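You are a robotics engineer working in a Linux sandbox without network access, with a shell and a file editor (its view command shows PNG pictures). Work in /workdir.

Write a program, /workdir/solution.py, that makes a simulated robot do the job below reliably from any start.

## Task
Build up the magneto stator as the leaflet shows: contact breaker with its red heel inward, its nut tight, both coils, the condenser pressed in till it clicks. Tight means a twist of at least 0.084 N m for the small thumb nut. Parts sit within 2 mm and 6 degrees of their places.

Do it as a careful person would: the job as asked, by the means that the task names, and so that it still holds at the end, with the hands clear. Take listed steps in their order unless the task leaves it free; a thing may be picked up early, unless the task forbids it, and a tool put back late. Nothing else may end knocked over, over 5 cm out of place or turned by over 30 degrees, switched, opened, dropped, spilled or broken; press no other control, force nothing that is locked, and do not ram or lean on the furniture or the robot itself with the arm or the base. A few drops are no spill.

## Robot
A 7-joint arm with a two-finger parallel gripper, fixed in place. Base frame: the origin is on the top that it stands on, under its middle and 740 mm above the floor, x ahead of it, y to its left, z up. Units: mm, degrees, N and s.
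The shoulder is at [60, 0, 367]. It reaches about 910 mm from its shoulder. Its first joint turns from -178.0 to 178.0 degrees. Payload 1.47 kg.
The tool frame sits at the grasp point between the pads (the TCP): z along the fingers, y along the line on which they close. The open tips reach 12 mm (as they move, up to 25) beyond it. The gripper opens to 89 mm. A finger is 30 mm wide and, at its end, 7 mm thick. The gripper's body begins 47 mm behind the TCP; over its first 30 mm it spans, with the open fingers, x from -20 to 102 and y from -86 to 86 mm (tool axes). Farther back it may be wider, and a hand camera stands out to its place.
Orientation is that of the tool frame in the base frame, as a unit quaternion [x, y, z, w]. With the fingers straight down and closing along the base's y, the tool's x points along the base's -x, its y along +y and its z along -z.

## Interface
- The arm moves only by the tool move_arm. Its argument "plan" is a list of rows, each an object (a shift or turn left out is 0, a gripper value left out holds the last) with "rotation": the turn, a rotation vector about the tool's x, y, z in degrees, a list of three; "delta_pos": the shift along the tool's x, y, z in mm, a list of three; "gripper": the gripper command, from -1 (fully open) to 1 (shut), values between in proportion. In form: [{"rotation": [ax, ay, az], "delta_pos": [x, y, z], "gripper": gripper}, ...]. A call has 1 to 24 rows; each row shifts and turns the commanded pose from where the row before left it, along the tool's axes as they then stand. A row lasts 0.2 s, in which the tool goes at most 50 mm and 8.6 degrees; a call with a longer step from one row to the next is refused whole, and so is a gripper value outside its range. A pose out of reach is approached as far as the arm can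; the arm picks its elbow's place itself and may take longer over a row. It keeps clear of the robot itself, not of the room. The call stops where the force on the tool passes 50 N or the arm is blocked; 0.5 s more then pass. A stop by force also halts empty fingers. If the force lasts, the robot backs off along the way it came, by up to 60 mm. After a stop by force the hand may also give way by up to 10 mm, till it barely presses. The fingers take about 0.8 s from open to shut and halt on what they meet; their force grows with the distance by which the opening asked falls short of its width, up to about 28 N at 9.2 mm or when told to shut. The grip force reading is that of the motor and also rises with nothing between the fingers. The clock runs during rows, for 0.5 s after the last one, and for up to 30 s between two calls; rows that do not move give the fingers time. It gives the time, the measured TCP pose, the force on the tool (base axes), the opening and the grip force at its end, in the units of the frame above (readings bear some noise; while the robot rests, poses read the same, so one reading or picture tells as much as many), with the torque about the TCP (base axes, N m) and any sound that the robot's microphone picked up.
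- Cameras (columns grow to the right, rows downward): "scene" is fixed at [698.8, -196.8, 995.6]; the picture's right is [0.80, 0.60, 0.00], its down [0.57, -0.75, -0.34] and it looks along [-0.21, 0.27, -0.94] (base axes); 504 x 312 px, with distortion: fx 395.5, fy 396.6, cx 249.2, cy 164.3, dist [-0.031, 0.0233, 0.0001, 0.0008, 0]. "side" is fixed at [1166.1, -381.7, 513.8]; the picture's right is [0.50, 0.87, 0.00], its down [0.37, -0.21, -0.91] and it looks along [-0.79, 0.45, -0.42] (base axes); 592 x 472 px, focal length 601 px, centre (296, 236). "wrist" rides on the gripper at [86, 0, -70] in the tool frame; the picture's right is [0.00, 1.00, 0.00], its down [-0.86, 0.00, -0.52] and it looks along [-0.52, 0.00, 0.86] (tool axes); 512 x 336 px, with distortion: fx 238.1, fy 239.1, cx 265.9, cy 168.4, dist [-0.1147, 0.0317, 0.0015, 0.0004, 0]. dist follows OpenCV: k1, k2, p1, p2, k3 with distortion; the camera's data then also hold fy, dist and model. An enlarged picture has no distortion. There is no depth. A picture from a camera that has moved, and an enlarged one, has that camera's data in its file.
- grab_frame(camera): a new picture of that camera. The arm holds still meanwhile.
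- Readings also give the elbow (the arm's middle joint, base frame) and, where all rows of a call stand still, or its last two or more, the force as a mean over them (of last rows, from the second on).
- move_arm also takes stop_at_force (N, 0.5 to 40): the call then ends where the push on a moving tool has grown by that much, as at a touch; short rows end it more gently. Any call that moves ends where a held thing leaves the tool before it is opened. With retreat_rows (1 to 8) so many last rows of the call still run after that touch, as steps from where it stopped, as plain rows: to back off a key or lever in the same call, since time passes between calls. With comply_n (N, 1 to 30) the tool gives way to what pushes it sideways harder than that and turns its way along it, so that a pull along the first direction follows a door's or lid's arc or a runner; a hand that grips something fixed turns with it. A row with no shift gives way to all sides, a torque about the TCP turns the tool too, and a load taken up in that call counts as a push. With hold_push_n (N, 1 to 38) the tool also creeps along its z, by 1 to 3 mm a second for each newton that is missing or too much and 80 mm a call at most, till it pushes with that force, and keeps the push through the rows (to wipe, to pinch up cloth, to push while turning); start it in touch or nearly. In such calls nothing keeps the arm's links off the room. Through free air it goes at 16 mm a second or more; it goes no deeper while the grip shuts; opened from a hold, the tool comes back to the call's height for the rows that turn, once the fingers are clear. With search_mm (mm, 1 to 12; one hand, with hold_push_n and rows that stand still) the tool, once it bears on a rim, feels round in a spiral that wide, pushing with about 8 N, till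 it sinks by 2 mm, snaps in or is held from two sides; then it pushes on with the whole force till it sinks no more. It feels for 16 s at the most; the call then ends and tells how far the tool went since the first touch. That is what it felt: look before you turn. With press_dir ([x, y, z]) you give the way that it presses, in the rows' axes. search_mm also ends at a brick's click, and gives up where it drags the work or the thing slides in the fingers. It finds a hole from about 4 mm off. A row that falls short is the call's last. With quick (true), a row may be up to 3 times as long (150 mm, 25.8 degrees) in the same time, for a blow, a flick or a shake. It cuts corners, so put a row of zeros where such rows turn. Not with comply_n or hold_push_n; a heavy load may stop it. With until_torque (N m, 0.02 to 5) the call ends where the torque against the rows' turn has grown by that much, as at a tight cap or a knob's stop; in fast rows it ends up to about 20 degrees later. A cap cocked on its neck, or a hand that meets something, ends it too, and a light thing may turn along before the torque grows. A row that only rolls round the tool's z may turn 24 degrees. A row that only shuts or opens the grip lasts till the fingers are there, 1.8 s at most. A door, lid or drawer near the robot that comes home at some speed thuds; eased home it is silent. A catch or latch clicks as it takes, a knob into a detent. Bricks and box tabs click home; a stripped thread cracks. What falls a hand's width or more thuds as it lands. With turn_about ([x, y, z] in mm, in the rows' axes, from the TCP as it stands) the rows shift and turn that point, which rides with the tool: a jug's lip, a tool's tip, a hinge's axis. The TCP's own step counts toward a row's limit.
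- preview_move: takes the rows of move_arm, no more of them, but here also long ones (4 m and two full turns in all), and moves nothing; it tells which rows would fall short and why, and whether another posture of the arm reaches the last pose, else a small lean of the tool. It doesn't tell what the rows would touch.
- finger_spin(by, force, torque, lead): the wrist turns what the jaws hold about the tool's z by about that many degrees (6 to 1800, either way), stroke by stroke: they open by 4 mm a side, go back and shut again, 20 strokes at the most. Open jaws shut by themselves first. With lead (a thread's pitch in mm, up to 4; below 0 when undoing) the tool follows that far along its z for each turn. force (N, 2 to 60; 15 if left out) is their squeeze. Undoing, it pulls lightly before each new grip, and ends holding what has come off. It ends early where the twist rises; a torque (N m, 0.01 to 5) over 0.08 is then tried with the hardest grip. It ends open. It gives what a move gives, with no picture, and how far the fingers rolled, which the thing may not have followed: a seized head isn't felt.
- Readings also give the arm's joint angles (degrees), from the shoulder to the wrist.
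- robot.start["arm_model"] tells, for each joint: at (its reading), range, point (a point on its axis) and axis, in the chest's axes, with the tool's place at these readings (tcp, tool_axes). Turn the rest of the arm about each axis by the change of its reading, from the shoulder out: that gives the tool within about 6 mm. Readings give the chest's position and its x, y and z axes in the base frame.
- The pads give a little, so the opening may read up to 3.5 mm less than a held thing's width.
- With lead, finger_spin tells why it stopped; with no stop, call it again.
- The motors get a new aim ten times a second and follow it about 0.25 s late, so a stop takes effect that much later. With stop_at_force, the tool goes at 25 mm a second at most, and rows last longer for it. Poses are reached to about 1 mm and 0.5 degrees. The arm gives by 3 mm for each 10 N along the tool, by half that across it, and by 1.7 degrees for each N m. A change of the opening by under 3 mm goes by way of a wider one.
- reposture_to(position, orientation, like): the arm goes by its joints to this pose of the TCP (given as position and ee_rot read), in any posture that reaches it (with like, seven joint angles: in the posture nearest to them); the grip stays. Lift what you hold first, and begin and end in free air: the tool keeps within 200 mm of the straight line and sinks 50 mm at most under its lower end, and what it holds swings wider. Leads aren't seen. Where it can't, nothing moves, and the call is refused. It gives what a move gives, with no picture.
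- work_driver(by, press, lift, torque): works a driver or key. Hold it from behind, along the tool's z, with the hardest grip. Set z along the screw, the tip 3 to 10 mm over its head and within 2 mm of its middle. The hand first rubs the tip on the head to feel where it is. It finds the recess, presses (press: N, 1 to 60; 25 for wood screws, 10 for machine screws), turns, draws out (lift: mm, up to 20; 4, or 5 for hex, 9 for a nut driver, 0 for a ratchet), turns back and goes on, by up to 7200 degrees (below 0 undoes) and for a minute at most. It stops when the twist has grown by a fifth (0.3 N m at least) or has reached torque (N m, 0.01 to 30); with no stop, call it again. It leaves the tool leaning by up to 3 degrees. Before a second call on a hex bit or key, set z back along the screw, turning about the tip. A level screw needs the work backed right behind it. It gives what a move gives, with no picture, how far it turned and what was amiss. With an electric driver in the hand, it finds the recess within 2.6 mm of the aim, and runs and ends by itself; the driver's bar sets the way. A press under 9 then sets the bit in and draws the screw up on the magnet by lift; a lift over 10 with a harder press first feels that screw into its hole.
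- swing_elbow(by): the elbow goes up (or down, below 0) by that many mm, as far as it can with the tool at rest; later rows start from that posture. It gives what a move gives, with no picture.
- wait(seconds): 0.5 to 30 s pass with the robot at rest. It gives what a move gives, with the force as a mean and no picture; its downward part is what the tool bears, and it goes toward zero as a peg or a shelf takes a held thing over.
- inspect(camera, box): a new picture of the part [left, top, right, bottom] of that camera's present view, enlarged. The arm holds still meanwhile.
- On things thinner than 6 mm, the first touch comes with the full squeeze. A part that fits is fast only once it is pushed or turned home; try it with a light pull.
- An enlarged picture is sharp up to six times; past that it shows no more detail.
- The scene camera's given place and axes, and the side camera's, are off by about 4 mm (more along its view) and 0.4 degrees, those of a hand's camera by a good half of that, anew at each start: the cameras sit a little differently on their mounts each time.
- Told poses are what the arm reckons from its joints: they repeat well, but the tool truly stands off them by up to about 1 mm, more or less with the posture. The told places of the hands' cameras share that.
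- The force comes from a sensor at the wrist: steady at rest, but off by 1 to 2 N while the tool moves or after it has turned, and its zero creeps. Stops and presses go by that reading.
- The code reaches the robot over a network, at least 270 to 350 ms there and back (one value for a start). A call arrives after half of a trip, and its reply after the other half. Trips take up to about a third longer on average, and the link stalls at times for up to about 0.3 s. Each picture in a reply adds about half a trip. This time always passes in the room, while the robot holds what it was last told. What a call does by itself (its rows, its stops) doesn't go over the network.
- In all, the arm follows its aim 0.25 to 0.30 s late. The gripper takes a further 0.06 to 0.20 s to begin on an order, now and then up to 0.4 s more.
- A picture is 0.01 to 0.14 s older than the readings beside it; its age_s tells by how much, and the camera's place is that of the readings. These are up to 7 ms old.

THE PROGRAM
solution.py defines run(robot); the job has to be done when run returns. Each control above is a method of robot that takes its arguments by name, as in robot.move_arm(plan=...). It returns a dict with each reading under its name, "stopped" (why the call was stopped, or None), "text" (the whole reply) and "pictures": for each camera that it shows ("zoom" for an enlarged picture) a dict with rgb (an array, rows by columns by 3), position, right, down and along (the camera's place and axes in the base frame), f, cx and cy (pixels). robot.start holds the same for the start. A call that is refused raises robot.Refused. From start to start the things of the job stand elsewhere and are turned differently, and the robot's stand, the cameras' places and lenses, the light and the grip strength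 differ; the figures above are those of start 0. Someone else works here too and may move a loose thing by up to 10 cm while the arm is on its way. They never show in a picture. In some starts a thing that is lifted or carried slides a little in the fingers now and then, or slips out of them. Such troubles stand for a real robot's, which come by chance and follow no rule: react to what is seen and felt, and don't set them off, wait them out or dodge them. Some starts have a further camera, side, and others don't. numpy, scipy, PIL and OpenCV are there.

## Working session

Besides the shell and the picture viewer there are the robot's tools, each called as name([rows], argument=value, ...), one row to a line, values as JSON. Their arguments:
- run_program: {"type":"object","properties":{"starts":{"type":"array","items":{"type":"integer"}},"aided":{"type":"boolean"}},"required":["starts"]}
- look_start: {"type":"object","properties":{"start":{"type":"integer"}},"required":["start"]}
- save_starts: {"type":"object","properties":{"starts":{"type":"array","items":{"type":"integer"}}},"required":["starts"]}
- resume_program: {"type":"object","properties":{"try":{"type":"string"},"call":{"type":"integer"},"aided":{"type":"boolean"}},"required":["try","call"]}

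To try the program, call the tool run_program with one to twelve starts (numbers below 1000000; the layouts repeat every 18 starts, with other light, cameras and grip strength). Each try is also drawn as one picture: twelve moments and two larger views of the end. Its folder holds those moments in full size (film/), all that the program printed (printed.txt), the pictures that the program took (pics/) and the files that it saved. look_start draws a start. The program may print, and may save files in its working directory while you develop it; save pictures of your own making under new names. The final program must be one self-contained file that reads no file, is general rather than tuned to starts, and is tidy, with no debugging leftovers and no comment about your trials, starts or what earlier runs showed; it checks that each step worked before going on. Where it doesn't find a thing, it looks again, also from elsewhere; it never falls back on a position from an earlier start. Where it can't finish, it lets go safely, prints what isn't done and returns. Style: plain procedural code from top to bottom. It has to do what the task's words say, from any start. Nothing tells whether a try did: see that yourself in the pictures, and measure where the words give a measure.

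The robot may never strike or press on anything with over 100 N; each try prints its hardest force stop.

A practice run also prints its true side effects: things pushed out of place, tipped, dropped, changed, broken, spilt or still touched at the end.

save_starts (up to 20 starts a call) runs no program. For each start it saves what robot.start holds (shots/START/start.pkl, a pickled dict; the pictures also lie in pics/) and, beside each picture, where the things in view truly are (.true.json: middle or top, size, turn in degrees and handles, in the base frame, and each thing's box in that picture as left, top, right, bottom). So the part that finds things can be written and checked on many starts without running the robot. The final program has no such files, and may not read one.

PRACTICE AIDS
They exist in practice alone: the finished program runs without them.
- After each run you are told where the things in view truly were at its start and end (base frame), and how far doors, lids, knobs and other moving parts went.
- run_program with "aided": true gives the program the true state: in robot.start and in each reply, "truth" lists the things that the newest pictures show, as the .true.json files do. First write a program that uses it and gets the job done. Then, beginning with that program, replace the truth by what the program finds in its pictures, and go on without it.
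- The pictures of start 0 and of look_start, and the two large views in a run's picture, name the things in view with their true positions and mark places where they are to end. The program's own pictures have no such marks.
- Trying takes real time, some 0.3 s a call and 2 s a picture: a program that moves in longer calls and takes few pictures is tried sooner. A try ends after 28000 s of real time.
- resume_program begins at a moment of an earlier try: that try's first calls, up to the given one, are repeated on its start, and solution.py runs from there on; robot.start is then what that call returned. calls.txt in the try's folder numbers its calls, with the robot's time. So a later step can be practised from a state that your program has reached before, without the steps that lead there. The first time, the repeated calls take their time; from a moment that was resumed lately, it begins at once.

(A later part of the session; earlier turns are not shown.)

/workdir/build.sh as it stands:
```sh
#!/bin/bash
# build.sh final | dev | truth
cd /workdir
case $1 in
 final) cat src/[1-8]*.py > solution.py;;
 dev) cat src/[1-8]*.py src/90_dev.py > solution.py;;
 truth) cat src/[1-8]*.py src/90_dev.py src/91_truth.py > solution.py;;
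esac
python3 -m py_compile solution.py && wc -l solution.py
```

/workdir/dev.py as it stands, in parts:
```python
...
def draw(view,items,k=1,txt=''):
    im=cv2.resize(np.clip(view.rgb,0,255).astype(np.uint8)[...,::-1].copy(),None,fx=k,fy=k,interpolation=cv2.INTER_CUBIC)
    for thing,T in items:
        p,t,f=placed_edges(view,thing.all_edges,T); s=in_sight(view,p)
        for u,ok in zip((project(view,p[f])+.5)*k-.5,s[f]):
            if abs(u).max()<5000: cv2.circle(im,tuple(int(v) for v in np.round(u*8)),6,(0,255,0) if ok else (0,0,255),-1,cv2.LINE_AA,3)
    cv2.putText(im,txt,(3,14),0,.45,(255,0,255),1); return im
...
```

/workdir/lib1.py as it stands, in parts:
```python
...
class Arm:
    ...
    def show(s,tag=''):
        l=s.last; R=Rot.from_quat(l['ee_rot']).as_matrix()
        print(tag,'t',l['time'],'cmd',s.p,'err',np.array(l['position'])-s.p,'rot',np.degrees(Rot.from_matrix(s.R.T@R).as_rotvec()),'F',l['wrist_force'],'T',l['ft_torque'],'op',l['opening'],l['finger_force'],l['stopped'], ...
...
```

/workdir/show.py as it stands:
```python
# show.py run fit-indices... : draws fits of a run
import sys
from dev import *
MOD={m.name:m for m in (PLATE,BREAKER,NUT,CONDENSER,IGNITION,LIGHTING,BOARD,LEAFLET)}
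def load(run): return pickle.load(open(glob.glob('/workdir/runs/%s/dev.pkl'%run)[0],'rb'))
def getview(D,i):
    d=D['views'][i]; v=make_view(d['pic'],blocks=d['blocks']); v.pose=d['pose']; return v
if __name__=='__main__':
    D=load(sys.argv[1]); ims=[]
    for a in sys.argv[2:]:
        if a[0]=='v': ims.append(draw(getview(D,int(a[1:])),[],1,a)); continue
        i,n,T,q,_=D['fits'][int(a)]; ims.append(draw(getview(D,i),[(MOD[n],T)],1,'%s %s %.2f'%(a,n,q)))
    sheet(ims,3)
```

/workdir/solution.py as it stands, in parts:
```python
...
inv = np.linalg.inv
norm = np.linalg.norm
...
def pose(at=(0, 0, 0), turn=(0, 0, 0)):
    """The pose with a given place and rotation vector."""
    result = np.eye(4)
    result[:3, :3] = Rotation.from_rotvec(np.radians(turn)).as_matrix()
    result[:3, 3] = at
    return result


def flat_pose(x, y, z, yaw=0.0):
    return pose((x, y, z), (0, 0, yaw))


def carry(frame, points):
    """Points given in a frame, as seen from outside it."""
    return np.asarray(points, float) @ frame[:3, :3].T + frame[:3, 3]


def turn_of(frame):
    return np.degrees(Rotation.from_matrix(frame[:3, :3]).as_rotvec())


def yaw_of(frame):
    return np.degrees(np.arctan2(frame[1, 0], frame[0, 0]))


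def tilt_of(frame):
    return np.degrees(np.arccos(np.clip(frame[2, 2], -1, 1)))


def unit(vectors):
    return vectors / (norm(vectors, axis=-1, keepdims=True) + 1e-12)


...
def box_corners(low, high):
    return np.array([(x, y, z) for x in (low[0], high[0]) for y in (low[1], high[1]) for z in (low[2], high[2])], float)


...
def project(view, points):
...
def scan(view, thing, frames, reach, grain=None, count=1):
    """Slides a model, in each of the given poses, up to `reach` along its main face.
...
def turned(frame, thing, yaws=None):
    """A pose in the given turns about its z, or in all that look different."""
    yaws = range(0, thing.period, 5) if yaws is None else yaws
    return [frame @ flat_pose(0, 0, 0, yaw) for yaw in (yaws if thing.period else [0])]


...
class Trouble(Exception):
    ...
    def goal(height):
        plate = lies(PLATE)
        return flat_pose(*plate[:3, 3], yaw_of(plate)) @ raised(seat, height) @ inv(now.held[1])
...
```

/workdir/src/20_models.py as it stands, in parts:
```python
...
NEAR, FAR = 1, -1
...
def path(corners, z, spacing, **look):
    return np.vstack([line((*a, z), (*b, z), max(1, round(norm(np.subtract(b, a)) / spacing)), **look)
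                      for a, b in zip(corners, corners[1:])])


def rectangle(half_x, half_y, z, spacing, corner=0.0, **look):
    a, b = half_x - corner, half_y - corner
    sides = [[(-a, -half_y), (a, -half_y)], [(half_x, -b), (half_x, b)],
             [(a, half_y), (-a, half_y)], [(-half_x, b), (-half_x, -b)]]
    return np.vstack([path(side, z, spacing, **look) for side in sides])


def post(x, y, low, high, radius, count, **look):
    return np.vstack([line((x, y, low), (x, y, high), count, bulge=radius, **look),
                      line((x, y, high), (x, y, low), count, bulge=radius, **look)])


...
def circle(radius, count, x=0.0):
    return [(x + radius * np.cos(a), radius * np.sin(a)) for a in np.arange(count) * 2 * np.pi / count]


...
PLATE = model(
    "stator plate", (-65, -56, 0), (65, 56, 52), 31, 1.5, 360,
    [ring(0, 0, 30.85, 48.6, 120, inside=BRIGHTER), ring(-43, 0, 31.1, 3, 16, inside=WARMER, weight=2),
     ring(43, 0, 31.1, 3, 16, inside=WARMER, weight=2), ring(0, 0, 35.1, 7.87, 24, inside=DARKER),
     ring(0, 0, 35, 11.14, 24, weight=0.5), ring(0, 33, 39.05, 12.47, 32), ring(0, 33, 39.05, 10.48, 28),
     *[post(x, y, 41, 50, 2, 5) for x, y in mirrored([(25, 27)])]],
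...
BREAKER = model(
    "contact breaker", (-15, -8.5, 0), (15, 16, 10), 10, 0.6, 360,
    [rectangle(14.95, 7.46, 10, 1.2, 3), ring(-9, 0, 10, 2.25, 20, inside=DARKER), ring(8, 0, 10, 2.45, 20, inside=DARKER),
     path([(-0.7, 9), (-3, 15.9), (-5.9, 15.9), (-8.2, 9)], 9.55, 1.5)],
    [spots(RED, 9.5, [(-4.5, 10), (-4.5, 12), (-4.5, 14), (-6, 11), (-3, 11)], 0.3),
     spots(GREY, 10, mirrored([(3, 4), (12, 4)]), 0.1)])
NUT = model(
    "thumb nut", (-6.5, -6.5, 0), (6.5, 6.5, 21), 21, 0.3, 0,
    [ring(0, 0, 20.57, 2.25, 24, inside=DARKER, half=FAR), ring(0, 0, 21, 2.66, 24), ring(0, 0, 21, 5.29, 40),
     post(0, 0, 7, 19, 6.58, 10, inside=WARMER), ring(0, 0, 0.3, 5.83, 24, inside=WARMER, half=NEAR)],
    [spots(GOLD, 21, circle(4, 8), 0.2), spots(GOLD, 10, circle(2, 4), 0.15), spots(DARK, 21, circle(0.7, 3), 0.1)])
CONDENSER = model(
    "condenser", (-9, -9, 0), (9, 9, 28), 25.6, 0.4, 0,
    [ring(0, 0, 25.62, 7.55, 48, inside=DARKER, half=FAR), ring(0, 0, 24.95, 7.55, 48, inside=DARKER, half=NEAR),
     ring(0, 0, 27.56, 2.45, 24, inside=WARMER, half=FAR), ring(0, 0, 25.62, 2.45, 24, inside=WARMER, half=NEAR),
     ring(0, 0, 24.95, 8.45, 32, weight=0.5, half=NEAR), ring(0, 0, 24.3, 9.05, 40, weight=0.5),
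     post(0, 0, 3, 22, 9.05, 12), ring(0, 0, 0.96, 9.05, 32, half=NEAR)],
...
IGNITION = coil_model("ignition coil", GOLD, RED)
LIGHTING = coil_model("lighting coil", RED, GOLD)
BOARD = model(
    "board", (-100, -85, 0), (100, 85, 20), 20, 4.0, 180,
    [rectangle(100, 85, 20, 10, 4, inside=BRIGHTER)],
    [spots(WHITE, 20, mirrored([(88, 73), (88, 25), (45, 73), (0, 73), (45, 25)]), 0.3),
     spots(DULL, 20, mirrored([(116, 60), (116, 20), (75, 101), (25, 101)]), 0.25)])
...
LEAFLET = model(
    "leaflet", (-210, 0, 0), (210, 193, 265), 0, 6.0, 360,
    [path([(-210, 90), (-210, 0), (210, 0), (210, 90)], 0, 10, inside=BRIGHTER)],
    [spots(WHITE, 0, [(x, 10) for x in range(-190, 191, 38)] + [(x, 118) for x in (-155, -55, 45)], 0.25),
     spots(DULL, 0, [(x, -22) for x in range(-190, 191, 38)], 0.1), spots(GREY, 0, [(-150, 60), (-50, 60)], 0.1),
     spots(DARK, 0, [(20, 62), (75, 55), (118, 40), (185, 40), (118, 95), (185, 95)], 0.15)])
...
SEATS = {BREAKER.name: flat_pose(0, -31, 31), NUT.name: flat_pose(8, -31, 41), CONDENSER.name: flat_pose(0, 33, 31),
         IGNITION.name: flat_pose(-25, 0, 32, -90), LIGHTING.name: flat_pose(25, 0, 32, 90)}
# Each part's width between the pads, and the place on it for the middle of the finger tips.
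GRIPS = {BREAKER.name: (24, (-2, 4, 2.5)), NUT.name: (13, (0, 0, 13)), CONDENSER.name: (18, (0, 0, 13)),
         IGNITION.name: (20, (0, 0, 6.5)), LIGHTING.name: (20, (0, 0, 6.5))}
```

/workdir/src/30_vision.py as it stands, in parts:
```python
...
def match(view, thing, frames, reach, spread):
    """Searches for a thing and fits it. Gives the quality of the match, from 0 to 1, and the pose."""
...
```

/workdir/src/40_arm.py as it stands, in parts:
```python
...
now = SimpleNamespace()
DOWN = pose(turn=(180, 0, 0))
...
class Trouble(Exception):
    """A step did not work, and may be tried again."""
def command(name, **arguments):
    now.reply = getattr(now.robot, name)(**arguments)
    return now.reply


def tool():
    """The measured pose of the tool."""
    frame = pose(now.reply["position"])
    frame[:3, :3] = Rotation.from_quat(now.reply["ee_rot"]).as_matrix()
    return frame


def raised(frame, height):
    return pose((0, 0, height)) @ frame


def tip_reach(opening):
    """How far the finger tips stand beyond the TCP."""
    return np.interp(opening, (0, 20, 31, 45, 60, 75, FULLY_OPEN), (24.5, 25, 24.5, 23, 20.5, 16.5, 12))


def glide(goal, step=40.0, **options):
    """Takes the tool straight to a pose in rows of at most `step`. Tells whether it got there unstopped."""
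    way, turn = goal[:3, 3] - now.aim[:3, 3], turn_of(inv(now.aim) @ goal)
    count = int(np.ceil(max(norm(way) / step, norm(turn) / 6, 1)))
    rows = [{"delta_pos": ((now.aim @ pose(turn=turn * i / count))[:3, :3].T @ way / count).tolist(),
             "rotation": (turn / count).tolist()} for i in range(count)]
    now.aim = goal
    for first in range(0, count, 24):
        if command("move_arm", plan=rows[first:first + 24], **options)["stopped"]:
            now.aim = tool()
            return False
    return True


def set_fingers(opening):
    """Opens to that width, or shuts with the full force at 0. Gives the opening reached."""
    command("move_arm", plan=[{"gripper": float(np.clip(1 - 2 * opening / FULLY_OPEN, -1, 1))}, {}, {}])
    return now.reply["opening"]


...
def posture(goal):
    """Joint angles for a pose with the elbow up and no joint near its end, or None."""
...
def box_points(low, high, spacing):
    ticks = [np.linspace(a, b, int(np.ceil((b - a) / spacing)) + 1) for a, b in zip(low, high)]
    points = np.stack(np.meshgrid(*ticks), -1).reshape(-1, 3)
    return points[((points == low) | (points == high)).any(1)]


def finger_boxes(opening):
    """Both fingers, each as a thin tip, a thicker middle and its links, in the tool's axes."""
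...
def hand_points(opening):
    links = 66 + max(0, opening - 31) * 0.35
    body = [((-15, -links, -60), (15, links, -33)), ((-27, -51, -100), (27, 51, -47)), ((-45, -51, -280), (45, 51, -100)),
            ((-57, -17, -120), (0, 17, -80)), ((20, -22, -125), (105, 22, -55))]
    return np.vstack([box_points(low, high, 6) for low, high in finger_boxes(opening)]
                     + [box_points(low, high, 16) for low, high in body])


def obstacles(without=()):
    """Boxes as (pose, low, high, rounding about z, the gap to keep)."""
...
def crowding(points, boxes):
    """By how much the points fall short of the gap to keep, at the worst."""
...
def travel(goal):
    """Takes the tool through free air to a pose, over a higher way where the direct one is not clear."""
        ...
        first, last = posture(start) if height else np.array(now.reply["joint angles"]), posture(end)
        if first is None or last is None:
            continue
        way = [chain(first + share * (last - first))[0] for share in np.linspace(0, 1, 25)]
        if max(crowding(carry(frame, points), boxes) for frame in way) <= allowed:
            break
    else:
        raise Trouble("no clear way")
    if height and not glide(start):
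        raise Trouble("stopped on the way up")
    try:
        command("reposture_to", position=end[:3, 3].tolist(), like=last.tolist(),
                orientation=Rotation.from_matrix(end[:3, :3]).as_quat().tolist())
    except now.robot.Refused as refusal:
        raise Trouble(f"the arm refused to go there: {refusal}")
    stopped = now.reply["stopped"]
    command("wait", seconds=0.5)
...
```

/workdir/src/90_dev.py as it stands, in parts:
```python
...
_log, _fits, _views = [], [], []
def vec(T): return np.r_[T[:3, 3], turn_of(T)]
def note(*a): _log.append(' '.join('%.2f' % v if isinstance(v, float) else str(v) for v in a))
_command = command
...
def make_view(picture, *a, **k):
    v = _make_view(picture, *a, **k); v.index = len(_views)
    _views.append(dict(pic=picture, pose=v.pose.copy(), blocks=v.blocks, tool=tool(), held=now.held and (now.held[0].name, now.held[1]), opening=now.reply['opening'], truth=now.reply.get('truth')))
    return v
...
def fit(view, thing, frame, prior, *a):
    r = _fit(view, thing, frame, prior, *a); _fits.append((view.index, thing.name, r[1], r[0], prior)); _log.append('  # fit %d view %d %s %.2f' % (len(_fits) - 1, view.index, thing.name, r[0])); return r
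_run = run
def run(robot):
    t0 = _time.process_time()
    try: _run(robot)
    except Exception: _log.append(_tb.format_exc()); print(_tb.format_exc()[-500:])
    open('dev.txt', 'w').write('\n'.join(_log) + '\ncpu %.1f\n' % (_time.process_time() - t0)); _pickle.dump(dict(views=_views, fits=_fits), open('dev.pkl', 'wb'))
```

```bash
cd /workdir && python3 - <<'E'
s=open('src/20_models.py').read()
a=s.index('def rectangle('); b=s.index('def post(')
s=s[:a]+'''def rectangle(half_x, half_y, z, spacing, corner, **look):
    corners = []
    for quarter, (x, y) in enumerate(((1, 1), (-1, 1), (-1, -1), (1, -1))):
        for angle in np.radians(90 * quarter + np.linspace(0, 90, 1 + round(1.6 * corner / spacing + 0.6))):
            corners.append((x * (half_x - corner) + corner * np.cos(angle), y * (half_y - corner) + corner * np.sin(angle)))
    return path(corners + corners[:1], z, spacing, **look)


'''+s[b:]
s=s.replace("     path([(-0.7, 9)","     rectangle(14.95, 7.46, 0, 1.2, 3, half=NEAR, weight=0.7),\n     path([(-0.7, 9)")
s=s.replace('''# Each part's width''','''# How high over its seat each part first meets the plate, and how high the finger tips must stay there.
ENTRIES = {BREAKER.name: (18, 36), NUT.name: (8, 53.5), CONDENSER.name: (8, 41),
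           IGNITION.name: (14.5, 36), LIGHTING.name: (14.5, 36)}
# Each part's width''')
open('src/20_models.py','w').write(s)

s=open('src/40_arm.py').read()
s=s.replace('''    now.reply = getattr(now.robot, name)(**arguments)
    return now.reply
''','''    try:
        now.reply = getattr(now.robot, name)(**arguments)
    except now.robot.Refused as refusal:
        raise Trouble(f"{name} was refused: {refusal}")
    return now.reply
''')
a=s.index('def glide('); b=s.index('def set_fingers(')
s=s[:a]+'''def swing(goal, joints):
    """Takes the tool to a pose by its joints. Tells whether it got there unstopped."""
    stopped = command("reposture_to", position=goal[:3, 3].tolist(), like=list(map(float, joints)),
                      orientation=Rotation.from_matrix(goal[:3, :3]).as_quat().tolist())["stopped"]
    command("wait", seconds=0.5)
    now.aim = tool() if stopped else goal
    return not stopped


def glide(goal, step=40.0, **options):
    """Takes the tool straight to a pose in rows of at most `step`. Tells whether it got there unstopped."""
    start, way, turn = now.aim, goal[:3, 3] - now.aim[:3, 3], turn_of(inv(now.aim) @ goal)
    count = int(np.ceil(max(norm(way) / step, norm(turn) / 6, 1)))
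    rows = [{"delta_pos": ((start @ pose(turn=turn * i / count))[:3, :3].T @ way / count).tolist(),
             "rotation": (turn / count).tolist()} for i in range(count)]
    now.aim = goal
    for first in range(0, count, 24):
        reply = command("move_arm", plan=rows[first:first + 24], **options)
        if reply["stopped"]:
            share = (tool()[:3, 3] - start[:3, 3]) @ way / max(way @ way, 0.01)
            now.aim = pose(share * way) @ start @ pose(turn=np.clip(share, 0, 1) * turn)
            return False
        if "out of reach" in reply["text"]:
            swing(tool(), reply["joint angles"])
            return False
    return True


'''+s[b:]
a=s.index('    if height and not glide(start):')
s=s[:a]+'''    if (height and not glide(start)) or not swing(end, last) or (height and not glide(goal)):
        raise Trouble("stopped on the way")

'''
open('src/40_arm.py','w').write(s)
E
cat > src/50_find.py <<'E'

# ---------------------------------------------------------------- finding things

PARTS = (BREAKER, NUT, CONDENSER, IGNITION, LIGHTING)
GOOD = 0.48
LYING = (20, 20, 0.8, 0.5, 0.5, 20)


def lies(thing):
    return now.lies[thing.name][1]


def remember(thing, frame):
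    now.lies[thing.name] = (thing, flat_pose(*frame[:3, 3], yaw_of(frame) if thing.period else 0))


def look(camera, thing=None, frame=None, margin=0.0):
    """A new picture, enlarged on a thing if one is given."""
    lens = now.lenses[camera]
    mount = now.mount if camera == "wrist" else np.eye(4)
    if camera == "wrist":
        lens.pose = tool() @ now.camera @ mount
    low, high = np.zeros(2), np.array(lens.rgb.shape[1::-1])
    if thing:
        grown = (margin, margin, 0)
        pixels = project(lens, carry(frame, box_corners(thing.low - grown, thing.high + grown))).clip(low, high)
        half = np.clip(max(np.ptp(pixels, axis=0) / high), 1 / 6, 1) * high / 2
        middle = np.clip((pixels.min(0) + pixels.max(0)) / 2, half, high - half)
        low, high = middle - half, middle + half
    picture = now.robot.inspect(camera=camera, box=[int(round(v)) for v in (*low, *high)])["pictures"]["zoom"]
    gap = max(now.reply["opening"], GRIPS[now.held[0].name][0] + 1.5 if now.held else 0)
    blocks = [(tool(), *box) for box in finger_boxes(gap)] + [(tool(), np.array([-27, -70, -250]), np.array([27, 70, -40]))]
    if now.held and now.held[0] is not thing:
        blocks.append((tool() @ now.held[1], now.held[0].low, now.held[0].high))
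    if thing is PLATE:
        blocks += [(frame @ SEATS[part.name], part.low + (0, 0, 1), part.high) for part in now.done]
    return make_view(picture, mount, blocks)


def spot(view, thing, near, reach):
    """Looks in a picture for a thing that lies within `reach` of a pose, and remembers it if it is there."""
    quality, frame = match(view, thing, turned(near, thing), reach, LYING)
    note("spot", thing.name, reach, quality, vec(inv(near) @ frame))
    if quality > GOOD:
        remember(thing, frame)
    return quality > GOOD


def look_around(camera):
    """Looks with one camera for the plate, the leaflet and, on the boards, the parts, where not yet found."""
    wide = look(camera)
    eye, along = wide.pose[:3, 3], wide.pose[:3, 2]
    middle = flat_pose(*(eye - along * eye[2] / along[2])[:2], 0)
    if PLATE.name not in now.lies:
        for _, rough in scan(wide, PLATE, turned(middle, PLATE, range(0, 180, 10)), 600, 4, 2):
            if spot(look(camera, PLATE, rough, 30), PLATE, rough, 25):
                break
    if PLATE.name in now.lies and LEAFLET.name not in now.lies:
        for _, rough in scan(wide, LEAFLET, turned(lies(PLATE), LEAFLET), 450, count=2):
            score, frame = scan(wide, LEAFLET, turned(rough, LEAFLET, range(-6, 7, 2)), 50, 4)[0]
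            note("leaflet", score, vec(frame))
            if score > 0.85:
                remember(LEAFLET, frame)
                break
    missing = [part for part in PARTS if part.name not in now.lies]
    boards = [board for score, board in scan(wide, BOARD, turned(middle, BOARD), 600, 5, 2) if score > 0.6 and missing]
    views = [look(camera, BOARD, board, 25) for board in boards]
    for part in missing:
        height = 27 if part is BREAKER else 20
        matches = [match(view, part, turned(raised(board, height), part), 125, LYING) for view, board in zip(views, boards)]
        quality, frame = max(matches, key=lambda found: found[0], default=(0, None))
        note("board", part.name, quality, frame is not None and vec(frame))
        taken = [place for other, place in now.lies.values() if other in PARTS]
        if quality > (0.66 if part is BREAKER else 0.56 if part is CONDENSER else GOOD):
            if all(norm(frame[:2, 3] - place[:2, 3]) > 14 for place in taken):
                remember(part, frame)


def vantage(x, y, height, yaw):
    """A pose for looking down near a place, drawn in to where the arm reaches with ease."""
    away = np.array([x, y]) - now.shoulder[:2]
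    x, y = now.shoulder[:2] + unit(away) * np.clip(norm(away), 280, 620)
    return flat_pose(x, y, height, np.degrees(np.arctan2(away[1], away[0])) + yaw) @ DOWN


def survey(wanted):
    """Looks from one place after another till the wanted things are found."""
    scene = now.lenses["scene"].pose
    middle = scene[:2, 3] - scene[:2, 2] * scene[2, 3] / scene[2, 2]
    look_around("scene")
    for yaw, aside in ((90, 0), (-90, 0), (0, -40), (0, 40), (160, -25), (160, 25)):
        if all(thing.name in now.lies for thing in wanted):
            return
        centre = lies(PLATE)[:2, 3] if PLATE.name in now.lies else middle
        x, y, _ = carry(pose(now.shoulder, (0, 0, aside)), np.r_[centre - now.shoulder[:2], 0])
        if now.aim[2, 3] < 339:
            glide(raised(now.aim, min(60, 340 - now.aim[2, 3])))
        travel(vantage(x, y, 340, yaw))
        look_around("wrist")
        if not all(thing.name in now.lies for thing in wanted):
            look_around("scene")


def search_for(thing):
    """Finds again a thing that is not where it was: from here, from higher up, then all over the table."""
    last = now.lies.pop(thing.name)[1]
    heights = [0] if thing is PLATE else [20, 0] + [27] * (thing is BREAKER)
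    for yaw in (None, 0, 120, -120):
        if yaw is not None:
            travel(vantage(*last[:2, 3], 220, yaw))
        view = look("wrist") if yaw is None else look("wrist", thing, last, 130)
        if any(spot(view, thing, flat_pose(*last[:2, 3], height), 130) for height in heights):
            return
    survey([thing])
    if thing.name not in now.lies:
        raise Trouble(f"the {thing.name} is not to be seen")


def measure(thing, reach):
    """Measures a thing closely. Tells whether it was within `reach` of where it was last seen."""
    return spot(look("wrist", thing, lies(thing), max(0, reach - 15) if thing is PLATE else reach), thing, lies(thing), reach)


def calibrate():
    """Finds how the hand's camera truly sits, from three views of the plate round the tool's axis."""
    cameras, seen = [], []
    for yaw in (-120, 0, 120):
        travel(vantage(*lies(PLATE)[:2, 3], 105, yaw))
        view = look("wrist", PLATE, lies(PLATE), 8)
        quality, frame = match(view, PLATE, turned(lies(PLATE), PLATE), 25, (20, 20, 3, 0.7, 0.7, 20))
        if quality < GOOD:
            search_for(PLATE)
            raise Trouble("the plate has moved")
        now.lies[PLATE.name] = (PLATE, flat_pose(*frame[:2, 3], 0, yaw_of(frame)))
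        cameras.append(view.pose @ inv(now.mount))
        seen.append(inv(view.pose) @ frame)
    marks = np.array([(x, y, 36) for x, y in circle(30, 4)])

    def misses(values):
        mount, plate = pose(values[:3], values[3:6]), lies(PLATE) @ flat_pose(*values[6:8], 0, values[8])
        gaps = [carry(camera @ mount @ local, marks) - carry(plate, marks) for camera, local in zip(cameras, seen)]
        return np.r_[np.ravel(gaps) / 0.4, values[:3] / 2.5, values[3:6] / 0.25]

    best = least_squares(misses, np.zeros(9))
    note("mount", best.x[:6], abs(best.fun[:-6]).max() * 0.4)
    if abs(best.fun).max() > 4:
        raise Trouble("the views of the plate disagree")
    now.mount = pose(best.x[:3], best.x[3:6])
    remember(PLATE, cameras[-1] @ now.mount @ seen[-1])

E
cat > src/60_job.py <<'E'

# ---------------------------------------------------------------- handling the parts

HOVER = 55
SPARE = 12
NUT_TWIST = 0.125
NUT_PITCH = 0.7


def plan_grip(thing):
    """The best pose of the tool for gripping a part: upright if it can be, and clear of everything."""
    (width, place), where = GRIPS[thing.name], lies(thing)
    hand, load = hand_points(width + SPARE), carry(where, box_points(thing.low, thing.high, 8))
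    boxes, best = obstacles([thing.name]), (np.inf, None)
    rolls = (0, 5, -5, 10, -10, 15, -15) if thing.period else (0,)
    leans = sorted((abs(pitch) + 2.5 * abs(roll), pitch, roll) for pitch in range(-28, 29, 4) for roll in rolls)
    for strain, pitch, roll in leans:
        if strain >= best[0]:
            break
        for yaw in range(0, 360, 180 if thing.period else 15):
            grip = pose(place, (0, 0, yaw)) @ pose(turn=(roll, pitch, 0)) @ DOWN @ pose((0, 0, -tip_reach(width)))
            at = where @ grip
            above = at @ pose((0, 0, -HOVER))
            joints = posture(at)
            if joints is None or posture(above) is None:
                continue
            if thing.period and posture(lies(PLATE) @ SEATS[thing.name] @ grip) is None:
                continue
            points = np.vstack([carry(at, hand), carry(above, hand), load + above[:3, 3] - at[:3, 3]])
            cost = strain + 6 * crowding(points, boxes) + abs(joints[6] - now.reply["joint angles"][6]) / 90
            if cost < best[0]:
                best = (cost, at)
    if best[1] is None:
        raise Trouble(f"the {thing.name} is out of reach")
    note("grip", thing.name, best[0], tilt_of(best[1] @ DOWN), posture(best[1]))
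    return best[1]


def hover_over(thing):
    """Goes over a part and measures it and its neighbours. Gives the pose for gripping it."""
    if thing.name not in now.lies:
        survey([thing])
    if thing.name not in now.lies:
        raise Trouble(f"the {thing.name} is not to be seen")
    set_fingers(60)
    at = plan_grip(thing)
    for _ in range(5):
        travel(at @ pose((0, 0, -HOVER)))
        view = look("wrist", thing, lies(thing), 75)
        for other in PARTS:
            if other not in (thing, *now.done) and other.name in now.lies and norm(lies(other)[:2, 3] - at[:2, 3]) < 90:
                spot(view, other, lies(other), 22)
        if spot(view, thing, lies(thing), 25) and measure(thing, 3):
            before, at = at, plan_grip(thing)
            if norm(at[:3, 3] - before[:3, 3]) < 8 and norm(turn_of(inv(before) @ at)) < 10:
                return at
        else:
            search_for(thing)
            at = plan_grip(thing)
    raise Trouble(f"the {thing.name} does not stay put")


def check_hold():
    """Measures how the held part sits in the fingers, as it may have slid. Raises if it is gone."""
    thing, in_hand = now.held
    expected = tool() @ in_hand
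    if abs(now.reply["opening"] - GRIPS[thing.name][0]) > 3:
        raise Trouble(f"the {thing.name} is not in the fingers")
    view = look("wrist", thing, expected, 4)
    closer = scan(view, thing, [expected], 2, thing.grain / 2.5)[0][1]
    share, frame = fit(view, thing, closer, expected, (1.5, 1, 0.5, 1.5, 1, 1.5), thing.grain / 2)
    pivot = flat_pose(0, 0, thing.top)
    slid = [expected @ pivot @ pose((0, 0, drop), (0, pitch, 0)) @ inv(pivot)
            for drop in (0, -2, -4, -6, 2) for pitch in (0, -5, 5, -10, 10, -16, 16)]
    other = scan(view, thing, slid, 8, thing.grain / 1.5)[0][1]
    for _ in range(2):
        other_share, other = fit(view, thing, other, other, (3, 1, 3, 1.5, 4, 1.5), thing.grain / 2)
    note("held", thing.name, share, vec(inv(expected) @ frame), other_share, vec(inv(expected) @ other))
    if other_share > share + 0.05:
        share, frame = other_share, other
    if share < GOOD:
        raise Trouble(f"the {thing.name} sits badly in the fingers")
    now.held = (thing, inv(tool()) @ frame)


def pick_up(thing):
    at = hover_over(thing)
    where = lies(thing) if thing.period else flat_pose(*lies(thing)[:3, 3], yaw_of(at))
    set_fingers(GRIPS[thing.name][0] + SPARE)
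    if not (glide(at @ pose((0, 0, -24))) and glide(at, 5, stop_at_force=8)):
        raise Trouble(f"something is in the way of gripping the {thing.name}")
    set_fingers(0)
    now.held = (thing, inv(tool()) @ where)
    check_hold()
    glide(at @ pose((0, 0, -HOVER)), 12)
    check_hold()


def seat_of(thing):
    return lies(PLATE) @ SEATS[thing.name]


def over_seat(height):
    """The pose of the tool that has the held part `height` over its seat."""
    thing, in_hand = now.held
    return raised(seat_of(thing), height) @ flat_pose(0, 0, 0, now.seat_yaw) @ inv(in_hand)


def off_seat():
    """How far the held part is from its seat, along the base's axes."""
    thing, in_hand = now.held
    return (tool() @ in_hand)[:3, 3] - seat_of(thing)[:3, 3]


def bring(thing):
    """Carries the held part to just over its seat, and measures it and the plate there."""
    carrying, entry = 78 - SEATS[thing.name][2, 3], ENTRIES[thing.name][0]
    for _ in range(5):
        for now.seat_yaw in (0,) if thing.period else (0, 180):
            if posture(over_seat(carrying)) is not None:
                break
        travel(over_seat(carrying))
        check_hold()
        if not measure(PLATE, 20):
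            search_for(PLATE)
        elif norm(off_seat()[:2]) < 8 and norm(turn_of(inv(now.aim) @ over_seat(carrying))) < 20:
            glide(over_seat(carrying))
            glide(over_seat(entry + 5), 8, stop_at_force=8)
            check_hold()
            if measure(PLATE, 4):
                return
            glide(over_seat(carrying), 8)
    raise Trouble("the plate does not stay put")


def slip_on(thing, lowest, push):
    """Lowers the held part onto its pins, or into its socket, giving way to what it meets.

    Ends at `lowest` over the seat, or where it bears with `push`. Gives the height reached.
    """
    entry, floor = ENTRIES[thing.name]
    tips = carry(over_seat(0), (0, 0, tip_reach(GRIPS[thing.name][0])))[2] - lies(PLATE)[2, 3]
    lowest, trim = max(lowest, floor - tips), np.zeros(3)
    for height in entry + np.array([4, 3, 2, 1.3, 0.7]):
        glide(pose(trim) @ over_seat(height), 1, stop_at_force=push)
        trim[:2] -= 0.7 * off_seat()[:2]
        note("AL", height, off_seat(), now.reply["wrist_force"])
    rest = np.array(now.reply["wrist_force"])
    while True:
        height -= 1 if off_seat()[2] > entry - 5 else 3
        free = glide(pose(trim) @ over_seat(max(height, lowest - 4)), 0.5 if height > entry - 6 else 1, stop_at_force=push)
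        force = now.reply["wrist_force"] - rest
        trim[:2] += np.clip(force[:2] / 8, -0.4, 0.4) * (norm(force[:2]) > 0.7)
        note("ST", height, off_seat(), force, trim, free)
        if off_seat()[2] < lowest + 0.5 or force[2] > push or not free or height < lowest - 4:
            return off_seat()[2]
        height = max(height, min(lowest + 3, height + 2)) if force[2] < 1.5 and height < lowest + 3 else height


def let_go():
    """Opens the fingers a little and lifts them clear."""
    thing, in_hand = now.held
    remember(thing, tool() @ in_hand)
    set_fingers(GRIPS[thing.name][0] + 6)
    now.held = None
    glide(now.aim @ pose((0, 0, -45)), 15)


def seated(thing):
    """Looks whether a part sits home on the plate."""
    if not measure(PLATE, 10):
        search_for(PLATE)
        return False
    seat = seat_of(thing)
    view = look("wrist", thing, seat, 4)
    quality, frame = match(view, thing, [raised(seat, height) for height in (0, 2, 4)], 3, (3, 3, 2, 1, 1, 3))
    off = inv(seat) @ frame
    note("seated", thing.name, quality, vec(off))
    return quality > 0.4 and norm(off[:2, 3]) < 1.7 and abs(off[2, 3]) < 1.6


def screw_down():
    """Turns the nut, which stands on its stud, till it is tight."""
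    height = off_seat()[2]
    set_fingers(20)
    now.held = None
    for _ in range(6):
        seat = seat_of(NUT)
        glide(flat_pose(*seat[:2, 3], seat[2, 3] + max(height, 0) + 13.5 + tip_reach(13), yaw_of(now.aim)) @ DOWN, 2)
        reply = command("finger_spin", by=float(np.clip(height / NUT_PITCH * 360 + 300, 400, 1500)), force=15, torque=NUT_TWIST, lead=NUT_PITCH)
        tight = "twist" in (reply["stopped"] or "")
        command("wait", seconds=0.5)
        now.aim = tool()
        quality, frame = match(look("wrist", NUT, seat, 4), NUT, [raised(seat, height) for height in (0, 2, 4)], 4, (3, 3, 2, 1, 1, 3))
        height = frame[2, 3] - seat[2, 3]
        note("nut", quality, vec(inv(seat) @ frame), tight)
        if tight:
            break
    glide(raised(now.aim, 45), 15)


def mount(thing):
    pick_up(thing)
    bring(thing)
    if thing is NUT:
        slip_on(thing, 3, 5)
        screw_down()
    else:
        slip_on(thing, -3 if thing is CONDENSER else 0, 14)
        glide(raised(now.aim, max(0, off_seat()[2] - (now.aim @ now.held[1])[2, 3] + seat_of(thing)[2, 3] - 0.5)))
        let_go()
    seated(thing)
    now.lies[thing.name] = (thing, seat_of(thing))
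    now.done.append(thing)


def run(robot):
    now.__dict__.clear()
    now.robot, now.reply, now.arm = robot, robot.start, robot.start["arm_model"]
    now.chest = pose(robot.start["chest position"])
    now.shoulder = carry(now.chest, now.arm["point"][0])
    now.aim, now.held, now.done, now.lies, now.mount = tool(), None, [], {}, np.eye(4)
    now.lenses = {camera: make_view(robot.start["pictures"][camera]) for camera in ("scene", "wrist")}
    now.camera = inv(tool()) @ now.lenses["wrist"].pose
    glide(raised(now.aim, max(0, 340 - now.aim[2, 3])))
    survey([PLATE, LEAFLET, *PARTS])
    travel(vantage(*lies(PLATE)[:2, 3], 340, -120))
    for _ in range(4):
        try:
            calibrate()
            break
        except Trouble as trouble:
            note("TROUBLE", trouble)
    for thing in PARTS:
        try:
            mount(thing)
        except Trouble as trouble:
            note("TROUBLE", trouble)
            look("wrist"); look("scene")
            if now.held: look("wrist", now.held[0], tool() @ now.held[1], 20)
            print(trouble)
            return
    glide(raised(now.aim, 100))
E
python3 - <<'E'
s=open('/workdir/src/60_job.py').read()
s=s.replace("if other not in (thing, *now.done) and","if other.name not in [part.name for part in (thing, *now.done)] and")
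open('/workdir/src/60_job.py','w').write(s)
s=open('/workdir/src/50_find.py').read()
s=s.replace("taken = [place for other, place in now.lies.values() if other in PARTS]","taken = [lies(other) for other in PARTS if other.name in now.lies]")
open('/workdir/src/50_find.py','w').write(s)
s=open('/workdir/src/90_dev.py').read()
s=s.replace("def note(*a): _log.append(","def note(*a): _log.append('[v%d] ' % (len(_views) - 1) + ")
s=s.replace("; _log.append('  # fit %d view %d %s %.2f' % (len(_fits) - 1, view.index, thing.name, r[0]))","")
s=s.replace("t0 = _time.process_time()","t0 = _time.process_time(); w0 = _time.time()").replace("'\\ncpu %.1f\\n' % (_time.process_time() - t0)","'\\ncpu %.1f wall %.0f\\n' % (_time.process_time() - t0, _time.time() - w0)")
open('/workdir/src/90_dev.py','w').write(s)
s=open('/workdir/show.py').read()
s=s.replace('''        if a[0]=='v': ims.append(draw(getview(D,int(a[1:])),[],1,a)); continue
        i,n,T,q,_=D['fits'][int(a)]; ims.append(draw(getview(D,i),[(MOD[n],T)],1,'%s %s %.2f'%(a,n,q)))''','''        if ':' in a: r,a=a.split(':'); D=load(r)
        if a[0]=='v': ims.append(draw(getview(D,int(a[1:])),[],1,a)); continue
        best={}
        for i,n,T,q,_ in D['fits']:
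            if i==int(a) and q>=best.get(n,(0,))[0]: best[n]=(q,T)
        ims.append(draw(getview(D,int(a)),[(MOD[n],T) for n,(q,T) in best.items()],1,a+' '+' '.join('%s %.2f'%(n[:6],q) for n,(q,T) in best.items())))''')
open('/workdir/show.py','w').write(s)
E
./build.sh dev; python3 -m pyflakes solution.py 2>&1 | head
```

```text
990 solution.py
python3.13: No module named pyflakes
```

run_program(starts=[0,2,5,8,13,14], aided=true)

```text
start 0: the program ran to its end; ended at 361 s after 159 calls; force stops 0; side effects: stator left is still touched; picture: runs/010_start0/film.png
truly, at the start (base frame, mm): stator plate middle [507.0, -23.0, 26.0], turned 74.0 degrees; ignition coil middle [183.0, 130.0, 30.0], turned 158.0 degrees; lighting coil middle [748.0, 148.0, 30.0], turned 160.0 degrees; contact breaker middle [296.0, 50.0, 32.0], turned 9.0 degrees; small thumb nut middle [295.0, 123.0, 31.0], turned 1.0 degrees; condenser middle [646.0, 71.0, 34.0], turned 173.0 degrees; stator parts board middle [261.0, 82.0, 14.0], turned 2.0 degrees
truly, at the end (base frame, mm): stator plate middle [507.0, -23.0, 26.0], turned 74.0 degrees; ignition coil middle [183.0, 130.0, 30.0], turned 158.0 degrees; lighting coil middle [748.0, 148.0, 30.0], turned 160.0 degrees; contact breaker middle [533.0, -31.0, 36.0], turned 73.0 degrees; small thumb nut middle [539.0, -25.0, 51.0], turned -41.0 degrees; condenser middle [476.0, -14.0, 45.0], turned -53.0 degrees; stator parts board middle [261.0, 82.0, 13.0], turned 2.0 degrees; stator leaflet middle [435.0, 336.0, 133.0], turned 2.0 degrees
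something is in the way of gripping the ignition coil

start 2: the program ran to its end; ended at 490 s after 242 calls; force stops 0; side effects: none; picture: runs/010_start2/film.png
truly, at the start (base frame, mm): stator plate middle [452.0, 175.0, 26.0], turned 112.0 degrees; ignition coil middle [153.0, 247.0, 30.0], turned 113.0 degrees; lighting coil middle [711.0, 306.0, 30.0], turned -3.0 degrees; contact breaker middle [242.0, 213.0, 32.0], turned 2.0 degrees; small thumb nut middle [250.0, 285.0, 31.0], turned -6.0 degrees; condenser middle [671.0, 225.0, 34.0], turned 1.0 degrees; stator leaflet middle [505.0, 516.0, 133.0], turned -9.0 degrees; stator parts board middle [211.0, 249.0, 14.0], turned -6.0 degrees
truly, at the end (base frame, mm): stator plate middle [452.0, 175.0, 26.0], turned 112.0 degrees; ignition coil middle [463.0, 149.0, 42.0], turned -68.0 degrees; lighting coil middle [441.0, 201.0, 42.0], turned 112.0 degrees; contact breaker middle [477.0, 186.0, 36.0], turned 111.0 degrees; small thumb nut middle [478.0, 194.0, 51.0], turned 108.0 degrees; condenser middle [422.0, 163.0, 45.0], turned 172.0 degrees; stator fittings board middle [676.0, 260.0, 10.0], turned -3.0 degrees; stator parts board middle [211.0, 249.0, 14.0], turned -6.0 degrees; stator leaflet middle [505.0, 516.0, 133.0], turned -9.0 degrees

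start 5: the program ran to its end; ended at 483 s after 245 calls; force stops 0; side effects: st light is still touched; picture: runs/010_start5/film.png
truly, at the start (base frame, mm): stator plate middle [510.0, 107.0, 26.0], turned 12.0 degrees; ignition coil middle [250.0, 197.0, 30.0], turned -169.0 degrees; lighting coil middle [772.0, 112.0, 30.0], turned 53.0 degrees; contact breaker middle [320.0, 135.0, 32.0], turned 15.0 degrees; small thumb nut middle [311.0, 207.0, 31.0], turned 7.0 degrees; condenser middle [703.0, 209.0, 34.0], turned -18.0 degrees; stator fittings board middle [710.0, 146.0, 10.0], turned -5.0 degrees; stator parts board middle [281.0, 163.0, 14.0], turned 8.0 degrees
truly, at the end (base frame, mm): stator plate middle [516.0, 12.0, 26.0], turned 12.0 degrees; ignition coil middle [548.0, 17.0, 52.0], turned 4.0 degrees; lighting coil middle [542.0, 18.0, 89.0], turned 11.0 degrees; contact breaker middle [522.0, -14.0, 36.0], turned 11.0 degrees; small thumb nut middle [530.0, -17.0, 51.0], turned 131.0 degrees; condenser middle [515.0, 42.0, 47.0], turned 74.0 degrees; stator fittings board middle [710.0, 146.0, 10.0], turned -5.0 degrees; stator parts board middle [281.0, 163.0, 14.0], turned 8.0 degrees; stator leaflet middle [645.0, 384.0, 133.0], turned 8.0 degrees
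the plate does not stay put

start 8: the program ran to its end; ended at 391 s after 117 calls; force stops 0; side effects: st nut is still touched; picture: runs/010_start8/film.png
truly, at the start (base frame, mm): stator plate middle [212.0, 444.0, 26.0], turned 30.0 degrees; ignition coil middle [13.0, 267.0, 30.0], turned 8.0 degrees; lighting coil middle [444.0, 590.0, 30.0], turned 171.0 degrees; contact breaker middle [141.0, 280.0, 32.0], turned 49.0 degrees; small thumb nut middle [94.0, 335.0, 31.0], turned 41.0 degrees; condenser middle [423.0, 677.0, 34.0], turned 117.0 degrees; stator leaflet middle [72.0, 595.0, 133.0], turned 49.0 degrees; stator parts board middle [94.0, 282.0, 14.0], turned 41.0 degrees; stator fittings board middle [380.0, 599.0, 10.0], turned 46.0 degrees
truly, at the end (base frame, mm): stator plate middle [212.0, 444.0, 26.0], turned 30.0 degrees; ignition coil middle [13.0, 267.0, 30.0], turned 8.0 degrees; lighting coil middle [444.0, 590.0, 30.0], turned 171.0 degrees; contact breaker middle [226.0, 420.0, 36.0], turned 29.0 degrees; small thumb nut middle [235.0, 421.0, 51.0], turned -174.0 degrees; condenser middle [423.0, 677.0, 34.0], turned 117.0 degrees; stator parts board middle [94.0, 282.0, 14.0], turned 41.0 degrees; stator leaflet middle [72.0, 595.0, 133.0], turned 49.0 degrees; stator fittings board middle [380.0, 599.0, 10.0], turned 46.0 degrees
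reposture_to was refused: it found no way there; nothing moved

start 13: the program ran to its end; ended at 490 s after 255 calls; force stops 0; side effects: none; picture: runs/010_start13/film.png
truly, at the start (base frame, mm): stator plate middle [474.0, -97.0, 26.0], turned 97.0 degrees; ignition coil middle [205.0, 93.0, 30.0], turned 103.0 degrees; lighting coil middle [648.0, 41.0, 30.0], turned -84.0 degrees; contact breaker middle [277.0, 37.0, 32.0], turned 17.0 degrees; small thumb nut middle [266.0, 108.0, 31.0], turned 9.0 degrees; condenser middle [586.0, 105.0, 34.0], turned -13.0 degrees; stator fittings board middle [669.0, 54.0, 10.0], turned -4.0 degrees; stator parts board middle [237.0, 63.0, 14.0], turned 9.0 degrees; stator leaflet middle [475.0, 310.0, 133.0], turned -9.0 degrees
truly, at the end (base frame, mm): stator plate middle [455.0, -39.0, 26.0], turned 98.0 degrees; ignition coil middle [459.0, -67.0, 42.0], turned -82.0 degrees; lighting coil middle [451.0, -12.0, 42.0], turned 98.0 degrees; contact breaker middle [482.0, -36.0, 36.0], turned 98.0 degrees; small thumb nut middle [485.0, -27.0, 51.0], turned -99.0 degrees; condenser middle [423.0, -44.0, 45.0], turned 100.0 degrees; stator parts board middle [237.0, 63.0, 14.0], turned 9.0 degrees; stator fittings board middle [669.0, 54.0, 10.0], turned -4.0 degrees; stator leaflet middle [475.0, 310.0, 133.0], turned -9.0 degrees

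start 14: the program ran to its end; ended at 7670 s after 6881 calls; force stops 0; side effects: none; picture: runs/010_start14/film.png
truly, at the start (base frame, mm): stator plate middle [453.0, 178.0, 26.0], turned -125.0 degrees; ignition coil middle [723.0, 355.0, 30.0], turned 42.0 degrees; lighting coil middle [405.0, 24.0, 30.0], turned 29.0 degrees; contact breaker middle [607.0, 310.0, 32.0], turned -128.0 degrees; small thumb nut middle [657.0, 257.0, 31.0], turned -136.0 degrees; condenser middle [373.0, -10.0, 34.0], turned -146.0 degrees; stator leaflet middle [661.0, -56.0, 133.0], turned -127.0 degrees; stator fittings board middle [348.0, 2.0, 10.0], turned -141.0 degrees
truly, at the end (base frame, mm): stator plate middle [452.0, 177.0, 26.0], turned -125.0 degrees; ignition coil middle [774.0, 438.0, 10.0], turned 178.0 degrees; lighting coil middle [405.0, 24.0, 30.0], turned 29.0 degrees; contact breaker middle [431.0, 193.0, 36.0], turned -126.0 degrees; small thumb nut middle [422.0, 188.0, 51.0], turned 25.0 degrees; condenser middle [480.0, 158.0, 45.0], turned -114.0 degrees; stator parts board middle [654.0, 310.0, 14.0], turned -136.0 degrees; stator leaflet middle [661.0, -56.0, 133.0], turned -127.0 degrees; stator fittings board middle [348.0, 2.0, 10.0], turned -141.0 degrees
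stopped on the way
```

```bash
cd /workdir; ls; ls runs | tail -20; cat build.sh; wc -l src/*
```

```text
__pycache__
build.sh
bundle.py
col0.py
dev.py
fit0.py
fit1.py
fit2.py
fit3.py
fit4.py
fit5.py
fit6.py
kin0.py
lib0.py
lib1.py
mont.py
my
pics
rect.py
runs
shots
show.py
solution.py
src
start0
t1.py
t2.py
t3.py
t4.py
t4b.py
t5.py
truth.py
006_start4
006_start5
006_start6
006_start7
006_start8
006_start9
007_start12
007_start13
007_start14
007_start15
007_start16
007_start17
008_start4
009_start4
010_start0
010_start13
010_start14
010_start2
010_start5
010_start8
#!/bin/bash
# build.sh final | dev | truth
cd /workdir
case $1 in
 final) cat src/[1-8]*.py > solution.py;;
 dev) cat src/[1-8]*.py src/90_dev.py > solution.py;;
 truth) cat src/[1-8]*.py src/90_dev.py src/91_truth.py > solution.py;;
esac
python3 -m py_compile solution.py && wc -l solution.py
   59 src/10_head.py
  143 src/20_models.py
  187 src/30_vision.py
  181 src/40_arm.py
  150 src/50_find.py
  243 src/60_job.py
   27 src/90_dev.py
   12 src/91_truth.py
   39 src/95_exp.py
 1041 total
```

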